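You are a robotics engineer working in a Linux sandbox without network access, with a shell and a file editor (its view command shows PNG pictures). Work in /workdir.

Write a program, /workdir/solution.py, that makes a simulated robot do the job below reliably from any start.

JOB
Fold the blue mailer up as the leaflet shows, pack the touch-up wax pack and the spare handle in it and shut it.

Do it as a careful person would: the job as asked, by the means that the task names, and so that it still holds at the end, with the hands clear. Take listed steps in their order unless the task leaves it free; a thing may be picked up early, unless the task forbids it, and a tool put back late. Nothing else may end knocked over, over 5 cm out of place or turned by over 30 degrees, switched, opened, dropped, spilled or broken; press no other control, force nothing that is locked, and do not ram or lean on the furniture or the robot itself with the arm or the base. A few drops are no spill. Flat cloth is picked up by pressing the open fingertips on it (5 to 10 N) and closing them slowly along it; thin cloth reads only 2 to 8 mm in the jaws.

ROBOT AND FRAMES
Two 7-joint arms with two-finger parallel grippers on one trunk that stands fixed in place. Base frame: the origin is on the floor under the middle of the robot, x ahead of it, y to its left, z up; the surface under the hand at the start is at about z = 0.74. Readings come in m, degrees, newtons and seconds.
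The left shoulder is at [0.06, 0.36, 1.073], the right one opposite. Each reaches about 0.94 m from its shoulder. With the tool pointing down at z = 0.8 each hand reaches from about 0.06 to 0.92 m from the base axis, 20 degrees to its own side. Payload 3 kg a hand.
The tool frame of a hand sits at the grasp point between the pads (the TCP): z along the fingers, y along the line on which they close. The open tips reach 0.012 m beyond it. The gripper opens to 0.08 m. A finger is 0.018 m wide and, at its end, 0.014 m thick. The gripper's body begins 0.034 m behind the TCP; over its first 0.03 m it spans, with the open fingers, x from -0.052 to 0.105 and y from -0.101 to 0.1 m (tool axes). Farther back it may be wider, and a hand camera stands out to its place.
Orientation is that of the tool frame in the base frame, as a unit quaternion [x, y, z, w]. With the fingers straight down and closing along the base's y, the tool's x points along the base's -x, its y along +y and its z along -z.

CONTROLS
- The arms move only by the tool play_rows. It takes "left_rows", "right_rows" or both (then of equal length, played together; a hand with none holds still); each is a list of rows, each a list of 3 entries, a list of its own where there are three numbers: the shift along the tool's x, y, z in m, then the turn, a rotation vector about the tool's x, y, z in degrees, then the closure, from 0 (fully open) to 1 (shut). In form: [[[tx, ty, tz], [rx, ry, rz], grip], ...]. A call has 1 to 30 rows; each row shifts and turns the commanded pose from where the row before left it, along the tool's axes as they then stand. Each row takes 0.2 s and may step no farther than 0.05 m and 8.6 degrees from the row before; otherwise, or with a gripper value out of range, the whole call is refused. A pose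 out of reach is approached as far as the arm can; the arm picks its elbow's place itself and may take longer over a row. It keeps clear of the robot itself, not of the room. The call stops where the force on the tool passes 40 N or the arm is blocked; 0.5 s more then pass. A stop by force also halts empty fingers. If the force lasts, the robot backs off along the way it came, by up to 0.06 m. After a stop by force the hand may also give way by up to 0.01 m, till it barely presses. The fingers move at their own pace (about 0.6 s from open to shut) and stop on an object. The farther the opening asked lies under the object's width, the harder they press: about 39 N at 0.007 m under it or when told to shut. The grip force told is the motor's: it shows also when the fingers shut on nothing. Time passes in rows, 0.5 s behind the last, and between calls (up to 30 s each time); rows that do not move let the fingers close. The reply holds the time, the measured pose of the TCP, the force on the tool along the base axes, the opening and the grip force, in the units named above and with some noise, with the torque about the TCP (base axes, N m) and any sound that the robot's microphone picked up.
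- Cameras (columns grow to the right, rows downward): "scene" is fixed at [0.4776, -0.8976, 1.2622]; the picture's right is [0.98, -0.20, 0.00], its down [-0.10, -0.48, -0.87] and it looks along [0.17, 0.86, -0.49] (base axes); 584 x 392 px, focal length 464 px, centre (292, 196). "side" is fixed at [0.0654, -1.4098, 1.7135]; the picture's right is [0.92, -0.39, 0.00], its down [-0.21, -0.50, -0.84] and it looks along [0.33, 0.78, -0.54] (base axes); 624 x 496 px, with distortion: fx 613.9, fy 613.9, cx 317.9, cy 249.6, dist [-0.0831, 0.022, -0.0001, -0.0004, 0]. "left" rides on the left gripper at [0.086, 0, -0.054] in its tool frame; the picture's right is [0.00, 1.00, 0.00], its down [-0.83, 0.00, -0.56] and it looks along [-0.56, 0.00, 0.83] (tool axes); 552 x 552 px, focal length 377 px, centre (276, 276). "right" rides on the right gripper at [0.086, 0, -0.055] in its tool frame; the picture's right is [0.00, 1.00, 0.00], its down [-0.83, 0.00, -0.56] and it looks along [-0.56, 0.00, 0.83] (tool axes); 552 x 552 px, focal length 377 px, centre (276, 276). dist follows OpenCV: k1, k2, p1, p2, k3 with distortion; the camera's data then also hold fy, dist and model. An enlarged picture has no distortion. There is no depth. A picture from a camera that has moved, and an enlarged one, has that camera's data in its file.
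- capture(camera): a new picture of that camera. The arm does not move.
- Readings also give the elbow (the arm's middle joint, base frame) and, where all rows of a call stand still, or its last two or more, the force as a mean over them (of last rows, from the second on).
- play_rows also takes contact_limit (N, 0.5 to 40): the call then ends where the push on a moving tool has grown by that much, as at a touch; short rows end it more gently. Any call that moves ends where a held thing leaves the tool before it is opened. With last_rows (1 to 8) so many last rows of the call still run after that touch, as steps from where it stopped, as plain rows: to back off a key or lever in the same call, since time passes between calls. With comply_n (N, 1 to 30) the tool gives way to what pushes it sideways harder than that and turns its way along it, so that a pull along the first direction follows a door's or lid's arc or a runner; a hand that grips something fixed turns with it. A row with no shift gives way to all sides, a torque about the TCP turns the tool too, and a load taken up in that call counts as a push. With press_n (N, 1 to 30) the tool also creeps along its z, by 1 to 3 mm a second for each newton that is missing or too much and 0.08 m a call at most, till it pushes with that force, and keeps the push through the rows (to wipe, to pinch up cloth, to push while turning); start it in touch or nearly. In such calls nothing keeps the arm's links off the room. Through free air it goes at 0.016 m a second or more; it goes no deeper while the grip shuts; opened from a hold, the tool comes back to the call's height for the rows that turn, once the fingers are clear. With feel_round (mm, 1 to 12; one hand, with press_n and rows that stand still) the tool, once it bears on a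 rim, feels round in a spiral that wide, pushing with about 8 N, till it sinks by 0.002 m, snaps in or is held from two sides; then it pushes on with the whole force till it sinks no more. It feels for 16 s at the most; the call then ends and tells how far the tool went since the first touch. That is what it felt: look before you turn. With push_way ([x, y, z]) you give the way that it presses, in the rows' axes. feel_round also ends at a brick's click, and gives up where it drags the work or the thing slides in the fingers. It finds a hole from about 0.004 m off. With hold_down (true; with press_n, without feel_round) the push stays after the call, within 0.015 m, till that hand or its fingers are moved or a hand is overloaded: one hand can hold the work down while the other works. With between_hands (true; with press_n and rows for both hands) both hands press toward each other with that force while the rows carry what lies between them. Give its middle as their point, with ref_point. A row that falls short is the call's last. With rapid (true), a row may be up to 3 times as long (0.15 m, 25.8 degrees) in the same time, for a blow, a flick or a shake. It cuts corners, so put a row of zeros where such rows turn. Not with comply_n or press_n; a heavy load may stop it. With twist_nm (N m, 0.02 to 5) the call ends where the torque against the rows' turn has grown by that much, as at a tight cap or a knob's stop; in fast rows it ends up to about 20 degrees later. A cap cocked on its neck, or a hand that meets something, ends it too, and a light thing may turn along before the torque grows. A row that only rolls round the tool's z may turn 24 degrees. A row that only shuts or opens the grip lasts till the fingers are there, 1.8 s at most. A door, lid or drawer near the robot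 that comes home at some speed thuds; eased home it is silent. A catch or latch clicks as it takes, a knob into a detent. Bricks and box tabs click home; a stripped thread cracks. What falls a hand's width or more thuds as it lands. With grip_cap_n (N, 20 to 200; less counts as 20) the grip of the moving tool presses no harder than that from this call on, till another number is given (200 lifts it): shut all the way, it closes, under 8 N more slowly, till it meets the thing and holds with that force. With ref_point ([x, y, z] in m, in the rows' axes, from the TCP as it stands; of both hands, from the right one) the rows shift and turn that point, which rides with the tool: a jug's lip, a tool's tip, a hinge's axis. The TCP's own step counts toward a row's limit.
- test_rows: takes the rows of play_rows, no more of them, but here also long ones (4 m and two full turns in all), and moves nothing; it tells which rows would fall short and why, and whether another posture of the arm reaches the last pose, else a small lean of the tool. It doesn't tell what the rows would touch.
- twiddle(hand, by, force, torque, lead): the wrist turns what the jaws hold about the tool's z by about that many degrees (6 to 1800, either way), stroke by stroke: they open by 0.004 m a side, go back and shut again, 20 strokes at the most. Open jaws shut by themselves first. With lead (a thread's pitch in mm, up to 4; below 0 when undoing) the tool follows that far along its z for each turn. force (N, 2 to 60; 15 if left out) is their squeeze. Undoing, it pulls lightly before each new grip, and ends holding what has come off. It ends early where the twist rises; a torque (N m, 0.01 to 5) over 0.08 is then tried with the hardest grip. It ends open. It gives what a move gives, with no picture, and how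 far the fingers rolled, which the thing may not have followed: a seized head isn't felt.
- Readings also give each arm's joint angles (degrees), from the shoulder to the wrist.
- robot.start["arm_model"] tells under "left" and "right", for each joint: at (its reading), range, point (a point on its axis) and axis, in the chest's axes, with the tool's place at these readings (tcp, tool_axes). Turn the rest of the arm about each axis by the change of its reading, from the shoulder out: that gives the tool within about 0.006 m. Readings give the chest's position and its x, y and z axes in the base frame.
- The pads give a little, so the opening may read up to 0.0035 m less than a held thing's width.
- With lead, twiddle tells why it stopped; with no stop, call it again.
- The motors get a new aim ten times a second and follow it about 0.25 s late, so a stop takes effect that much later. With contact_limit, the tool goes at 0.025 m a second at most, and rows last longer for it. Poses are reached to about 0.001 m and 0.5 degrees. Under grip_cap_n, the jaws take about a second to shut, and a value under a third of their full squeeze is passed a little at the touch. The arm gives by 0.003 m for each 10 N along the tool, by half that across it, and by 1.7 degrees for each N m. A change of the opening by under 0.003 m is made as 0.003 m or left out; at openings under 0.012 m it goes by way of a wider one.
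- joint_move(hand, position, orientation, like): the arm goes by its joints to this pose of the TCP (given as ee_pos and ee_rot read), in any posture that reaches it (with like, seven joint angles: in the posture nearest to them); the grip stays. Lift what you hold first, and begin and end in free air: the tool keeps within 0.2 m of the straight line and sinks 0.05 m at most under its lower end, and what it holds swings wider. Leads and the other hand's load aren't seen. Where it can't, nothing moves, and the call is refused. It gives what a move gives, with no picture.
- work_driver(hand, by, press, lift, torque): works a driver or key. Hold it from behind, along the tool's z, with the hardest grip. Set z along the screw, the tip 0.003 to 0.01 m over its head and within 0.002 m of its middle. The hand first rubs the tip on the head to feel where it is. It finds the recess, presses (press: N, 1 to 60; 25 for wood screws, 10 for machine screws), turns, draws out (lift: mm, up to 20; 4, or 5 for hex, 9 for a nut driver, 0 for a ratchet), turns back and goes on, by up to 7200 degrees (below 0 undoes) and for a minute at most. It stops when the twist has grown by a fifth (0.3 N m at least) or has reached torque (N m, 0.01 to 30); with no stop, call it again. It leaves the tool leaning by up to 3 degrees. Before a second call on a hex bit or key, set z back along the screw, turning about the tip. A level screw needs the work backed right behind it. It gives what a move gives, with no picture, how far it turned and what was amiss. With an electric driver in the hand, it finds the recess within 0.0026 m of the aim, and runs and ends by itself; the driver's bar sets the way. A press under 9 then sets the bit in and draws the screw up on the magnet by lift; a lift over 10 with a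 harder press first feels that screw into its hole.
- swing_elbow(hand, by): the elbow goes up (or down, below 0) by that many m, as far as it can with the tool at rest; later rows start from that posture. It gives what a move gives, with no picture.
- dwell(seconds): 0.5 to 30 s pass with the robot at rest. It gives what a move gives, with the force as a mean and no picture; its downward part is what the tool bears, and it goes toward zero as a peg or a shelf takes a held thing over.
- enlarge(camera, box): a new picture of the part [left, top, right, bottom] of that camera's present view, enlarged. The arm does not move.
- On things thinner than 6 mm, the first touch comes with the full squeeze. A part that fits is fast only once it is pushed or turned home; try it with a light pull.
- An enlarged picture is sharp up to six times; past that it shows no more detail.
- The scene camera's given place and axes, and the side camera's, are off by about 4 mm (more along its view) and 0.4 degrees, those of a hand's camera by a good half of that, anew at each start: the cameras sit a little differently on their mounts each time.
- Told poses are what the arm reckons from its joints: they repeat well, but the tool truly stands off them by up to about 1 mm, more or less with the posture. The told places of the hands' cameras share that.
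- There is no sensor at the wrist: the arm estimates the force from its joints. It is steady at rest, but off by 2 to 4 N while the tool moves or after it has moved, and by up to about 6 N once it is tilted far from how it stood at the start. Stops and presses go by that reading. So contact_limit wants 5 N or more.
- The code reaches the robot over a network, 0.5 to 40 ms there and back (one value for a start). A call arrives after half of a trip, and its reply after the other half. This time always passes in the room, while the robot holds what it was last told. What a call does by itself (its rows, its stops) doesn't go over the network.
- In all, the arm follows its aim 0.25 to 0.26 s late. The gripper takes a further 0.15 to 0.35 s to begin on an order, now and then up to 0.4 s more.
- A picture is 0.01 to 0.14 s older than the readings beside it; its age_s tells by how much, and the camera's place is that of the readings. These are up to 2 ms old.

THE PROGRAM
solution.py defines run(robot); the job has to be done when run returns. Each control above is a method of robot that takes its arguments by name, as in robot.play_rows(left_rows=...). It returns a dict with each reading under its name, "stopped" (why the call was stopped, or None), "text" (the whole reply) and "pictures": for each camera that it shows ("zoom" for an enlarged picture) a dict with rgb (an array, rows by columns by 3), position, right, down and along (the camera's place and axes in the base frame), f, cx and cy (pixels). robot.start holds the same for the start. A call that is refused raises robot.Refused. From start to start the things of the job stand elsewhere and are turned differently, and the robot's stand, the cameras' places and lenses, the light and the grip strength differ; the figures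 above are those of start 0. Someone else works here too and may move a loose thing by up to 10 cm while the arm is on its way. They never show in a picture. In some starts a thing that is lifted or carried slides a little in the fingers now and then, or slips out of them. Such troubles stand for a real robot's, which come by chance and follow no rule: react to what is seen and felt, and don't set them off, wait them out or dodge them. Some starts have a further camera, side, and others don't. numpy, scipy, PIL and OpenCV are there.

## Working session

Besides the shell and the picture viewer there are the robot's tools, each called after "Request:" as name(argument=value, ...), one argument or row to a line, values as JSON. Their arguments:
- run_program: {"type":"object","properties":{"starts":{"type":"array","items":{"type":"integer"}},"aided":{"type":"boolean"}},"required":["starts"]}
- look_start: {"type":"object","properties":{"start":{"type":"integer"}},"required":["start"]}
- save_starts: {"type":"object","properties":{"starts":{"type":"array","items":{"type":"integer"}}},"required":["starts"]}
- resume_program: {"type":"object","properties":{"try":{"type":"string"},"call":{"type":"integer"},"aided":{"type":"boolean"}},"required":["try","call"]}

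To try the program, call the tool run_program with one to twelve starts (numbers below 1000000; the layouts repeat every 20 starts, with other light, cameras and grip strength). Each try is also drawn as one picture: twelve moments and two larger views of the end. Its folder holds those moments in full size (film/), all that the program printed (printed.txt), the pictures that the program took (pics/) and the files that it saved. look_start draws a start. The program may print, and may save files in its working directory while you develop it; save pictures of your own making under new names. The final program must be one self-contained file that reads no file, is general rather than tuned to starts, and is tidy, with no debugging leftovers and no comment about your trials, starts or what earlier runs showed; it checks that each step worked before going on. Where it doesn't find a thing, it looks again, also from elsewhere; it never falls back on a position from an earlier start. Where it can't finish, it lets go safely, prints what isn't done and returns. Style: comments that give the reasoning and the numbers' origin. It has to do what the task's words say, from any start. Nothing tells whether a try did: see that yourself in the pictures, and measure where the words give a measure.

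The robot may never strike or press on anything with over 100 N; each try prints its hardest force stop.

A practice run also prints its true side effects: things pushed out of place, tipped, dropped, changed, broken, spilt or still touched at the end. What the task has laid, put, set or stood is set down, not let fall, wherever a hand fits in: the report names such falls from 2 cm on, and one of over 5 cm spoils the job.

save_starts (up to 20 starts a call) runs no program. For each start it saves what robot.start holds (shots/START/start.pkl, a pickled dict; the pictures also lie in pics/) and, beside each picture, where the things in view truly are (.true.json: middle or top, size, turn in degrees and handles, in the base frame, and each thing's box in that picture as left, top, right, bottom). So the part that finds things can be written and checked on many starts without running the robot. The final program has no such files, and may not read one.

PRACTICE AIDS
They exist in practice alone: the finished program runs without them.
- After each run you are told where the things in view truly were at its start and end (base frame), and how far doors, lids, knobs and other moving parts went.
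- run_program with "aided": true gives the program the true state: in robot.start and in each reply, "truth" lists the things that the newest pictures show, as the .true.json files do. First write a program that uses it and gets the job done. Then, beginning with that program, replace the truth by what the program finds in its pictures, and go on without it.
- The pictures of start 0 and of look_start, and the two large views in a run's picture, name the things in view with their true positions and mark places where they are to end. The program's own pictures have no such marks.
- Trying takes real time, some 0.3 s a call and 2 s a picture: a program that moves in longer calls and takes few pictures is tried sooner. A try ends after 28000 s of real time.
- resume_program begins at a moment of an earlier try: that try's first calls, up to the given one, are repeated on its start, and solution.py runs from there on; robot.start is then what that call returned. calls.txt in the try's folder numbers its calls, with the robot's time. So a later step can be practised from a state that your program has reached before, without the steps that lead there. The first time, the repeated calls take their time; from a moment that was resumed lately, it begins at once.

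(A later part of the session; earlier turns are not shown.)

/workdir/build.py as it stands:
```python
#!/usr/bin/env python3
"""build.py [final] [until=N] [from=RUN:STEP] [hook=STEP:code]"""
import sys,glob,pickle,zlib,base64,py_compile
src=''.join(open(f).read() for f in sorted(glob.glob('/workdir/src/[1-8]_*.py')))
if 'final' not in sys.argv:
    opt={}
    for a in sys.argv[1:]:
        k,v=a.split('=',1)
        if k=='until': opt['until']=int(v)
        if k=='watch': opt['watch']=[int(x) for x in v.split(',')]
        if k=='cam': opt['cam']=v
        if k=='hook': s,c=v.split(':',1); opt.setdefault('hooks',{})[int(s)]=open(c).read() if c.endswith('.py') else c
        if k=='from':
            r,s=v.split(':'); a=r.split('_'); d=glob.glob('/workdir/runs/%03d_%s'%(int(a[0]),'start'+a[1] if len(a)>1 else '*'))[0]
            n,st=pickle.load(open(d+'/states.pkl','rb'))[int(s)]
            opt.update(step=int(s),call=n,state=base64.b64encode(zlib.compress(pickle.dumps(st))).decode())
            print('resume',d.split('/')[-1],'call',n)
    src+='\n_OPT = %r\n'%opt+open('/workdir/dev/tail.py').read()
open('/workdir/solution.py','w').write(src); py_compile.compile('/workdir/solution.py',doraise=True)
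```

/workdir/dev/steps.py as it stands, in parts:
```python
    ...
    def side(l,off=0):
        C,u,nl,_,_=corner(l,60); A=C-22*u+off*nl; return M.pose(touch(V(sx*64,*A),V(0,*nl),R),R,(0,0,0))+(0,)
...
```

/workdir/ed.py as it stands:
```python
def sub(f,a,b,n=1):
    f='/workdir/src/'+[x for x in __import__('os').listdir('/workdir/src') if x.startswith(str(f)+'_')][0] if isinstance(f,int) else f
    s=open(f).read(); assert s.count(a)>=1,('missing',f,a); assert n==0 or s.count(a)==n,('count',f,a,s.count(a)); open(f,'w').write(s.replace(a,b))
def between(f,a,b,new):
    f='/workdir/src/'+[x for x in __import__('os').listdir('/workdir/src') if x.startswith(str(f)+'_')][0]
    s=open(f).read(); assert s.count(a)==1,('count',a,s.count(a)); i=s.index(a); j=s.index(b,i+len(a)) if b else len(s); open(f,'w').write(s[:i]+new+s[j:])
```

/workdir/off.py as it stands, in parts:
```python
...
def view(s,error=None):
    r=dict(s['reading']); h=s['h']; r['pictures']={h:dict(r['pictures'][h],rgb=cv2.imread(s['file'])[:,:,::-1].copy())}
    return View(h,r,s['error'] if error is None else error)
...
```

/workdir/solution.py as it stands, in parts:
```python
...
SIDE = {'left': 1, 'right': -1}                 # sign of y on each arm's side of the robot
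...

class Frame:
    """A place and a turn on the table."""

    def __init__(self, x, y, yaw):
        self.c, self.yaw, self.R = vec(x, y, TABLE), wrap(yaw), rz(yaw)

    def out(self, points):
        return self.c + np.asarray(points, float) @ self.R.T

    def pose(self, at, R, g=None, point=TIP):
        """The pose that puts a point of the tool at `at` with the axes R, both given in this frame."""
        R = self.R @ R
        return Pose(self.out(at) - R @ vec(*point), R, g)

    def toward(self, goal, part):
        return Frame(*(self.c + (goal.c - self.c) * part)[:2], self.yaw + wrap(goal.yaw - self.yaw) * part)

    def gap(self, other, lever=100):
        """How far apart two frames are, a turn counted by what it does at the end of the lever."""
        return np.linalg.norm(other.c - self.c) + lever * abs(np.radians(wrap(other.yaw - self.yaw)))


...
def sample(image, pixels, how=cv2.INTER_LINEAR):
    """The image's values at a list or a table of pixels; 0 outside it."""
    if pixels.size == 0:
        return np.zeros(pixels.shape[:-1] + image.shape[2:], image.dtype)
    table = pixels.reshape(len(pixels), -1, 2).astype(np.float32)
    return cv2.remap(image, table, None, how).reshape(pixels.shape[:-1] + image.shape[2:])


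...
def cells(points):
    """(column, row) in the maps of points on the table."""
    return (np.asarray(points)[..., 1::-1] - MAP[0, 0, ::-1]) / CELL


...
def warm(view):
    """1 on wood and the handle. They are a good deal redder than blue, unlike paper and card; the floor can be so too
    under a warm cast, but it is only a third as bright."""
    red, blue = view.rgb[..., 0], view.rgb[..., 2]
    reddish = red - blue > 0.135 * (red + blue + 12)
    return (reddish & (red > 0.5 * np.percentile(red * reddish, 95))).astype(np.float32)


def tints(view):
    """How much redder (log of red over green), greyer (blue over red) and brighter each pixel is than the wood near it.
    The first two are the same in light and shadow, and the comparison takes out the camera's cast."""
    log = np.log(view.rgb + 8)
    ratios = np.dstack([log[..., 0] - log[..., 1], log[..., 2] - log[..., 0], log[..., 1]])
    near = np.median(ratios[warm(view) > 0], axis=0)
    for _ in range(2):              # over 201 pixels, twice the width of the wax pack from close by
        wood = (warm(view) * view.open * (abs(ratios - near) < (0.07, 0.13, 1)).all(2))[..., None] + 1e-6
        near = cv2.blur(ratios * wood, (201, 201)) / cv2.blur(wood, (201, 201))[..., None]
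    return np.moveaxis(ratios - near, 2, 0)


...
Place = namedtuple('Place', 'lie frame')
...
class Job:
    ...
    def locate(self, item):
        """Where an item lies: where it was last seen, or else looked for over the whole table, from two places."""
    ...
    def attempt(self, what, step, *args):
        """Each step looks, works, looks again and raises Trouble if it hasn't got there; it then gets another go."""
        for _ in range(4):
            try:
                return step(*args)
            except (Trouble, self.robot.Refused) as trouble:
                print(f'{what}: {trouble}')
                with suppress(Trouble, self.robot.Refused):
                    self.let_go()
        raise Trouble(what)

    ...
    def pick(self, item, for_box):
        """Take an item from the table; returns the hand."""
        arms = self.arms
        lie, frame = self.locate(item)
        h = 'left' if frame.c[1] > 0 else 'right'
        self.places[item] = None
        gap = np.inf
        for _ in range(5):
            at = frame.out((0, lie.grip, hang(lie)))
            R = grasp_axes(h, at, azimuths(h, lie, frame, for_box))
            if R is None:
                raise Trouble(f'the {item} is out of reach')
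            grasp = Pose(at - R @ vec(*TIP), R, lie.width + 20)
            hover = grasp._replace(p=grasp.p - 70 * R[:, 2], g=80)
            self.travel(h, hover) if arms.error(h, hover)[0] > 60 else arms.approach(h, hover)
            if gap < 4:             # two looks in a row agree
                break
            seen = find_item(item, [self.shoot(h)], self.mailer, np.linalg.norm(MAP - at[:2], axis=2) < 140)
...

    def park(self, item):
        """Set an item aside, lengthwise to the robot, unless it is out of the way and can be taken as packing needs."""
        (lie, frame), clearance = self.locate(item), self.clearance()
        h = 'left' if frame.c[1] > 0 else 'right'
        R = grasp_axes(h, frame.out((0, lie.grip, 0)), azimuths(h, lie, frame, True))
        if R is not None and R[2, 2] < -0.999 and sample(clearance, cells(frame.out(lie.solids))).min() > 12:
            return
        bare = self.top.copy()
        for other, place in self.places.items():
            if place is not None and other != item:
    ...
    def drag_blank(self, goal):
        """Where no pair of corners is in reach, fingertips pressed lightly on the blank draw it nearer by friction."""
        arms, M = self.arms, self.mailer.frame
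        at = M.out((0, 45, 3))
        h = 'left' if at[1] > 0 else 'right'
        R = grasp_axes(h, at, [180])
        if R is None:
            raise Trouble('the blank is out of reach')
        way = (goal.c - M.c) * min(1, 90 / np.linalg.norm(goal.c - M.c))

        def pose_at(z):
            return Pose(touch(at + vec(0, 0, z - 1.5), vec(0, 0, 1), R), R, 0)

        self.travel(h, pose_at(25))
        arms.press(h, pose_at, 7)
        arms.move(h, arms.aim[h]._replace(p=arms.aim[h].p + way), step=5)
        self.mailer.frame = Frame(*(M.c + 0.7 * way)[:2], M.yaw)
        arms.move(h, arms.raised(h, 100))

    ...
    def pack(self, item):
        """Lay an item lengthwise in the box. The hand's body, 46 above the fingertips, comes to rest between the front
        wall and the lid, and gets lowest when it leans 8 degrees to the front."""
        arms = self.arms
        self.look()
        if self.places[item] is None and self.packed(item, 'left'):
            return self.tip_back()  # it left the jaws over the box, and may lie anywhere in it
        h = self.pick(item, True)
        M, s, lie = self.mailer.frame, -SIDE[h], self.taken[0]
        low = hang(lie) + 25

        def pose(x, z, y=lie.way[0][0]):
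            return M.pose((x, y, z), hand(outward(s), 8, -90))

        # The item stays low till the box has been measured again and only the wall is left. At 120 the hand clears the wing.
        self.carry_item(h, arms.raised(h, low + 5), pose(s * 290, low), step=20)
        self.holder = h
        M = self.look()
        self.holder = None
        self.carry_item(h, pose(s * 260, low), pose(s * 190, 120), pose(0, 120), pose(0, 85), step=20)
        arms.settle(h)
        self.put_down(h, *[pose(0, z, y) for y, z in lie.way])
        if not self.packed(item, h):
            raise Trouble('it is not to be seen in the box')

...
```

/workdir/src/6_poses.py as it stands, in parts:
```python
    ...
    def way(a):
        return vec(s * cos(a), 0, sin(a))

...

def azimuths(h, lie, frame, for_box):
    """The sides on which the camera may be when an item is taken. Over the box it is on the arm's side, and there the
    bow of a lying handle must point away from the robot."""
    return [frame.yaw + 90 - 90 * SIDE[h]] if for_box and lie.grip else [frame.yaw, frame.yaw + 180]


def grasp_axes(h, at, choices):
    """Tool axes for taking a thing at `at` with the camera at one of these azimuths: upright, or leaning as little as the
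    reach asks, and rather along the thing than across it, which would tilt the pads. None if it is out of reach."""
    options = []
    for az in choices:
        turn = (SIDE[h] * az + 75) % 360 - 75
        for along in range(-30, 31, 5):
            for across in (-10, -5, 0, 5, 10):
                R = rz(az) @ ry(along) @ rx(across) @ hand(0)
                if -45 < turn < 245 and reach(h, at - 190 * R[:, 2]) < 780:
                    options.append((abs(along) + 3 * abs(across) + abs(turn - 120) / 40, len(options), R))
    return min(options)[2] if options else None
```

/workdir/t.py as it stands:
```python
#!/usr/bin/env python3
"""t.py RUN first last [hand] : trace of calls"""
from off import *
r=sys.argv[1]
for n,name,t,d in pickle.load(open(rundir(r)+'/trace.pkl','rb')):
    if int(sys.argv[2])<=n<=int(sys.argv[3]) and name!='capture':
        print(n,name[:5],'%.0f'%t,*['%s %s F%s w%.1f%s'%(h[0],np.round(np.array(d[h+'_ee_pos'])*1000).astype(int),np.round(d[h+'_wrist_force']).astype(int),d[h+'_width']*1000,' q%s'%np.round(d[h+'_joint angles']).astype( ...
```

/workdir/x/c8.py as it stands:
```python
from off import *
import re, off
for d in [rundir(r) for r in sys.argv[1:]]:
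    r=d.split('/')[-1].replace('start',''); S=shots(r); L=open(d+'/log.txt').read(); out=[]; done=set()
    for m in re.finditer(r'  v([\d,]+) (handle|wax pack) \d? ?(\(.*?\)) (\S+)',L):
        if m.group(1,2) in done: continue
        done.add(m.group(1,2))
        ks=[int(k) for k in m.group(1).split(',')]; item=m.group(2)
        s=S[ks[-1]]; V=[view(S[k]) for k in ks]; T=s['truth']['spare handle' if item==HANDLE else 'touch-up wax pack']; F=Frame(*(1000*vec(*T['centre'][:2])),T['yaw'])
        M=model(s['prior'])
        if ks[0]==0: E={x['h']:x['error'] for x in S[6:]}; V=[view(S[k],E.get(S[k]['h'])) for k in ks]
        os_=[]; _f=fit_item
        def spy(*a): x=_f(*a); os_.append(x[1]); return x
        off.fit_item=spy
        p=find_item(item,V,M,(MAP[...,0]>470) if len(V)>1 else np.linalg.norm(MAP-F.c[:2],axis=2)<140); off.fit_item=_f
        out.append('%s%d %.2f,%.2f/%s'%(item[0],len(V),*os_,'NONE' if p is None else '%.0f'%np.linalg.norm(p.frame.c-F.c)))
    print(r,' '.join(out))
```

Request:
resume_program(
  try="059_start35",
  call=516,
  aided=true,
)

```text
start 35: the program ran to its end; ended at 993 s after 82 calls; force stops 0; side effects: none; picture: runs/066_start35/film.png
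truly, at the start (base frame, m): blue mailer middle [0.694, -0.038, 0.741], turned 135.0 degrees; touch-up wax pack middle [0.878, -0.341, 0.749], turned 117.0 degrees; blue mailer inside top [0.691, -0.04, 0.743], turned 135.0 degrees; spare handle middle [0.771, 0.381, 0.749], turned 7.0 degrees; blue mailer left lid wing middle [0.65, -0.23, 0.741], turned to 0.0 degrees (shut 90.0, open 0.0); blue mailer left back ear middle [0.716, -0.177, 0.741], turned to 0.0 degrees (shut 90.0, open 0.0); blue mailer lid middle [0.576, -0.157, 0.741], turned to -0.0 degrees (shut 90.0, open 0.0); blue mailer tuck flap middle [0.52, -0.213, 0.741], turned to -0.0 degrees (shut 90.0, open 0.0); blue mailer back wall middle [0.634, -0.098, 0.741], turned to -0.0 degrees (shut 90.0, open 0.0); blue mailer left outer wall middle [0.782, -0.125, 0.741], turned to -0.0 degrees (shut 90.0, open 0.0); blue mailer left wall top middle [0.806, -0.149, 0.741], turned to 0.0 degrees (shut 90.0, open 0.0); blue mailer left inner wall middle [0.83, -0.172, 0.741], turned to 0.0 degrees (shut 90.0, open 0.0); blue mailer right front ear middle [0.672, 0.102, 0.741], turned to -0.0 degrees (shut 90.0, open 0.0); blue mailer right lid wing middle [0.502, -0.083, 0.741], turned to 0.0 degrees (shut 90.0, open 0.0); blue mailer right inner wall middle [0.558, 0.097, 0.741], turned to 0.0 degrees (shut 90.0, open 0.0); blue mailer right wall top middle [0.582, 0.074, 0.741], turned to 0.0 degrees (shut 90.0, open 0.0)
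truly, at the end (base frame, m): blue mailer middle [0.644, 0.0, 0.741], turned -91.0 degrees; touch-up wax pack middle [0.677, -0.002, 0.752], turned -91.0 degrees; spare handle middle [0.642, 0.001, 0.752], turned 86.0 degrees; blue mailer right wall top middle [0.643, -0.09, 0.803], turned to 88.3 degrees (shut 90.0, open 0.0); blue mailer left wall top middle [0.644, 0.09, 0.803], turned to 79.9 degrees (shut 90.0, open 0.0); blue mailer left back ear middle [0.674, 0.09, 0.77], turned to 89.5 degrees (shut 90.0, open 0.0); blue mailer right lid wing middle [0.644, -0.081, 0.778], turned to 93.5 degrees (shut 90.0, open 0.0); blue mailer left lid wing middle [0.645, 0.081, 0.778], turned to 93.5 degrees (shut 90.0, open 0.0); blue mailer right outer wall middle [0.643, -0.093, 0.772], turned to 89.5 degrees (shut 90.0, open 0.0); blue mailer left outer wall middle [0.644, 0.094, 0.772], turned to 89.6 degrees (shut 90.0, open 0.0); blue mailer left inner wall middle [0.644, 0.087, 0.774], turned to 99.3 degrees (shut 90.0, open 0.0); blue mailer right inner wall middle [0.643, -0.086, 0.773], turned to 91.0 degrees (shut 90.0, open 0.0); blue mailer lid middle [0.644, 0.0, 0.8], turned to 91.3 degrees (shut 90.0, open 0.0); blue mailer back wall middle [0.697, 0.0, 0.772], turned to 91.2 degrees (shut 90.0, open 0.0); blue mailer tuck flap middle [0.592, 0.001, 0.771], turned to 88.3 degrees (shut 90.0, open 0.0); blue mailer front wall middle [0.589, 0.001, 0.772], turned to 89.2 degrees (shut 90.0, open 0.0)
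truly, parts that move: blue mailer left lid wing turns from 90 (shut) to 0 (open) degrees: 0 at the start, 0 to 93.6 on the way, 93.5 at the end; blue mailer left back ear turns from 90 (shut) to 0 (open) degrees: 0 at the start, 0 to 90 on the way, 89.5 at the end; blue mailer lid turns from 90 (shut) to 0 (open) degrees: -0 at the start, -60.8 to 91.3 on the way, 91.3 at the end; blue mailer tuck flap turns from 90 (shut) to 0 (open) degrees: -0 at the start, -0 to 117.7 on the way, 88.3 at the end; blue mailer back wall turns from 90 (shut) to 0 (open) degrees: -0 at the start, -0 to 91.3 on the way, 91.2 at the end; blue mailer left outer wall turns from 90 (shut) to 0 (open) degrees: -0 at the start, -0 to 90.4 on the way, 89.6 at the end; blue mailer left wall top turns from 90 (shut) to 0 (open) degrees: 0 at the start, 0 to 79.9 on the way, 79.9 at the end; blue mailer left inner wall turns from 90 (shut) to 0 (open) degrees: 0 at the start, 0 to 99.4 on the way, 99.3 at the end
The mailer is folded, packed and shut.
```

```bash
cd /workdir && ./L 66 30 | cut -c1-110; ./t.py 66 530 545 left
```

```text
/workdir/runs/066_start35
== 20 shutting the lid  #516 t=873 peak=2
  v0,1 0.75 1s (639.6 1.2 -90.6) err[-0.9 0.6 -0.1] F90 L-60 B89 be+89 be-89 fe-89 fe+89 o+90 t+81(88) i+98(91
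  v2 0.83 0s (639.2 2.5 -90.6) err[-2.1 0.2 -0.1] F90 L-62 B90 be+89 be-89 fe-89 fe+89 o+90 t+81(88) i+98(91) 
  v3 0.90 0s (639.1 3.2 -90.3) err[-2.8 -0.9 0.3] F90 L-58 B88 be+89 be-89 fe-89 fe+89 o+90 t+81(88) i+98(91) 
  v4,5 0.77 1s (641.1 2.9 -90.2) err[-0.6 1.1 -0.2] F90 L-60 B90 be+89 be-89 fe-89 fe+89 o+90 t+81(88) i+98(91
  v6 0.85 0s (641.1 4.8 -90.8) err[-2.3 1.2 -0.5] F90 L-62 B91 be+89 be-89 fe-89 fe+89 o+90 t+81(88) i+98(91) 
  v7 0.84 0s (641.2 4.8 -90.7) err[-2.4 1.3 -0.5] F90 L-62 B90 be+89 be-89 fe-89 fe+89 o+90 t+81(88) i+98(91) 
  v8 0.71 0s (641.9 4.3 -91.3) err[-2.3 1.8 -1.0] F90 L19 B90 be+89 be-89 fe-89 fe+89 o+90 t+81 i+98(91) o-90 
  STOP #575 stopped in row 6 (right hand): the held thing left the tool; the commanded pose is now the [0.2 1.
  v9,10 0.70 1s (644.0 1.8 -90.7) err[-1.6 0.2 -0.2] F89 L91 B92 be+89 be-89 fe-89 fe+89 o+90 t+81(88) i+98(91
  v11,12 0.73 1s (641.9 1.8 -90.5) err[-1.7 -1.9 0.0] F91 L91 B90 be+89 be-89 fe-89 fe+89 o+90 t+81(88) i+98(9
PRINT The mailer is folded, packed and shut.
END #598 t=993 peak=18 cpu=3
530 play_ 889 l [586  24 788] F[0 0 1] w3.7
531 play_ 890 l [586  24 788] F[0 0 0] w3.0
532 play_ 891 l [585  25 788] F[0 0 0] w3.0
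533 dwell 892 l [585  24 788] F[0 0 1] w3.0
535 play_ 895 l [649  26 851] F[ 1  0 -2] w3.0
536 dwell 897 l [649  27 851] F[ 1  0 -2] w3.0
537 play_ 900 l [586  27 788] F[ 0  0 -1] w3.0
538 play_ 901 l [586  26 788] F[0 0 0] w40.0
539 play_ 903 l [585  27 892] F[ 1  0 -1] w40.0
540 play_ 905 l [ 615  169 1058] F[ 0  0 -1] w79.9
541 play_ 906 l [ 615  168 1058] F[ 0  0 -1] w79.9
542 joint 906 l [ 615  168 1058] F[0 1 0] w79.9
543 dwell 908 l [ 615  168 1058] F[0 1 0] w79.9
545 dwell 908 l [ 615  168 1058] F[0 1 0] w79.9
```

```bash
cd /workdir && cat > x/ed7.py <<'E'
from ed import *
between(6,'def azimuths(h, lie, frame, for_box):','def grasp_axes','')
open('/workdir/src/6_poses.py','a').close()
s=open('/workdir/src/6_poses.py').read().rstrip('\n')
s+='''


def item_axes(h, place, for_box):
    """Tool axes for taking an item, or None. For the box the hand must be upright, so that the item hangs level, and
    the bow of a lying handle must point away from the robot once the camera is on the arm's side."""
    lie, frame = place
    choices = [frame.yaw + 90 - 90 * SIDE[h]] if for_box and lie.grip else [frame.yaw, frame.yaw + 180]
    R = grasp_axes(h, frame.out((0, lie.grip, 0)), choices)
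    return None if for_box and R is not None and R[2, 2] > -0.999 else R


'''
open('/workdir/src/6_poses.py','w').write(s)
sub(1,'''class Frame:''','''def nearer_hand(p):
    return 'left' if p[1] > 0 else 'right'


class Frame:''')
sub(7,'''        lie, frame = self.locate(item)
        h = 'left' if frame.c[1] > 0 else 'right'
''','''        lie, frame = self.locate(item)
        h = nearer_hand(frame.c)
''')
sub(7,"h = 'left' if at[1] > 0 else 'right'","h = nearer_hand(at)")
sub(7,"R = grasp_axes(h, at, azimuths(h, lie, frame, for_box))","R = item_axes(h, Place(lie, frame), for_box)")
sub(7,'''    def park(self, item):''','''    def handy(self, item):
        """Whether an item can be taken as packing needs it."""
        place = self.locate(item)
        return item_axes(nearer_hand(place.frame.c), place, True) is not None

    def park(self, item):''')
sub(7,'''lengthwise to the robot, unless it is out of the way and can be taken as packing needs."""''','''lengthwise to the robot, unless it is both handy and out of the way."""''')
sub(7,'''        h = 'left' if frame.c[1] > 0 else 'right'
        R = grasp_axes(h, frame.out((0, lie.grip, 0)), azimuths(h, lie, frame, True))
        if R is not None and R[2, 2] < -0.999 and sample(clearance, cells(frame.out(lie.solids))).min() > 12:
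            return
        bare = self.top.copy()
''','''        if self.handy(item) and sample(clearance, cells(frame.out(lie.solids))).min() > 12:
            return
        h, bare = nearer_hand(frame.c), self.top.copy()
''')
sub(7,'''        h = self.pick(item, True)
''','''        if not self.handy(item):
            self.park(item)
        h = self.pick(item, True)
''')
sub(7,"        for _ in range(4):\n            try:","        for _ in range(5):\n            try:")
sub(5,'''        wood = (warm(view) * view.open * (abs(ratios - near) < (0.07, 0.13, 1)).all(2))[..., None] + 1e-6
        near = cv2.blur(ratios * wood, (201, 201)) / cv2.blur(wood, (201, 201))[..., None]
''','''        wood = warm(view) * view.open * (abs(ratios - near) < (0.07, 0.13, 1)).all(2)
        near = (cv2.blur(ratios * wood[..., None], (201, 201)) + 0.02 * near) / (cv2.blur(wood, (201, 201))[..., None] + 0.02)
''')
E
./r x/ed7.py && ./r x/c8.py 64_30 64_21 59_35 && ./build.py && python3 -m pyflakes solution.py 2>&1 | head -5
```

```text
064_30 w6 0.95,0.69/1 h6 0.79,0.37/1 w1 0.99,0.79/0 h1 0.84,0.42/1 w1 1.00,0.79/1 h1 0.92,0.43/1 h1 0.91,0.44/1 h4 0.48,0.79/1 h4 0.44,0.75/1 h4 0.47,0.78/0 h4 0.45,0.74/1 h4 0.47,0.78/0 h4 0.44,0.74/1
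064_21 w6 0.96,0.75/1 h6 0.84,0.48/0 w1 0.99,0.78/1 h1 0.89,0.43/1 w1 0.99,0.79/0 h1 0.93,0.44/1
059_35 w6 0.97,0.79/1 h6 0.88,0.33/0 w1 0.99,0.73/1 h1 0.94,0.43/0 w1 0.99,0.79/1 h1 0.90,0.42/1 h1 0.91,0.43/0
python3.13: No module named pyflakes
```

```bash
cd /workdir && ls && wc -l src/* solution.py && cat build.py
```

```text
L
S
__pycache__
build.py
chk.py
dev
ed.py
f.py
geo.py
kin.py
mk.sh
off.py
p.py
pics
r
runs
scan.py
shots
show.sh
solution.py
src
src_050
src_060
src_064
start0
t.py
tools.py
v.py
view
w.py
x
   119 src/1_base.py
   157 src/2_arms.py
   107 src/3_model.py
   192 src/4_vision.py
   193 src/5_table.py
   211 src/6_poses.py
   779 src/7_job.py
    10 src/8_run.py
  1903 solution.py
  3671 total
#!/usr/bin/env python3
"""build.py [final] [until=N] [from=RUN:STEP] [hook=STEP:code]"""
import sys,glob,pickle,zlib,base64,py_compile
src=''.join(open(f).read() for f in sorted(glob.glob('/workdir/src/[1-8]_*.py')))
if 'final' not in sys.argv:
    opt={}
    for a in sys.argv[1:]:
        k,v=a.split('=',1)
        if k=='until': opt['until']=int(v)
        if k=='watch': opt['watch']=[int(x) for x in v.split(',')]
        if k=='cam': opt['cam']=v
        if k=='hook': s,c=v.split(':',1); opt.setdefault('hooks',{})[int(s)]=open(c).read() if c.endswith('.py') else c
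        if k=='from':
            r,s=v.split(':'); a=r.split('_'); d=glob.glob('/workdir/runs/%03d_%s'%(int(a[0]),'start'+a[1] if len(a)>1 else '*'))[0]
            n,st=pickle.load(open(d+'/states.pkl','rb'))[int(s)]
            opt.update(step=int(s),call=n,state=base64.b64encode(zlib.compress(pickle.dumps(st))).decode())
            print('resume',d.split('/')[-1],'call',n)
    src+='\n_OPT = %r\n'%opt+open('/workdir/dev/tail.py').read()
open('/workdir/solution.py','w').write(src); py_compile.compile('/workdir/solution.py',doraise=True)
```

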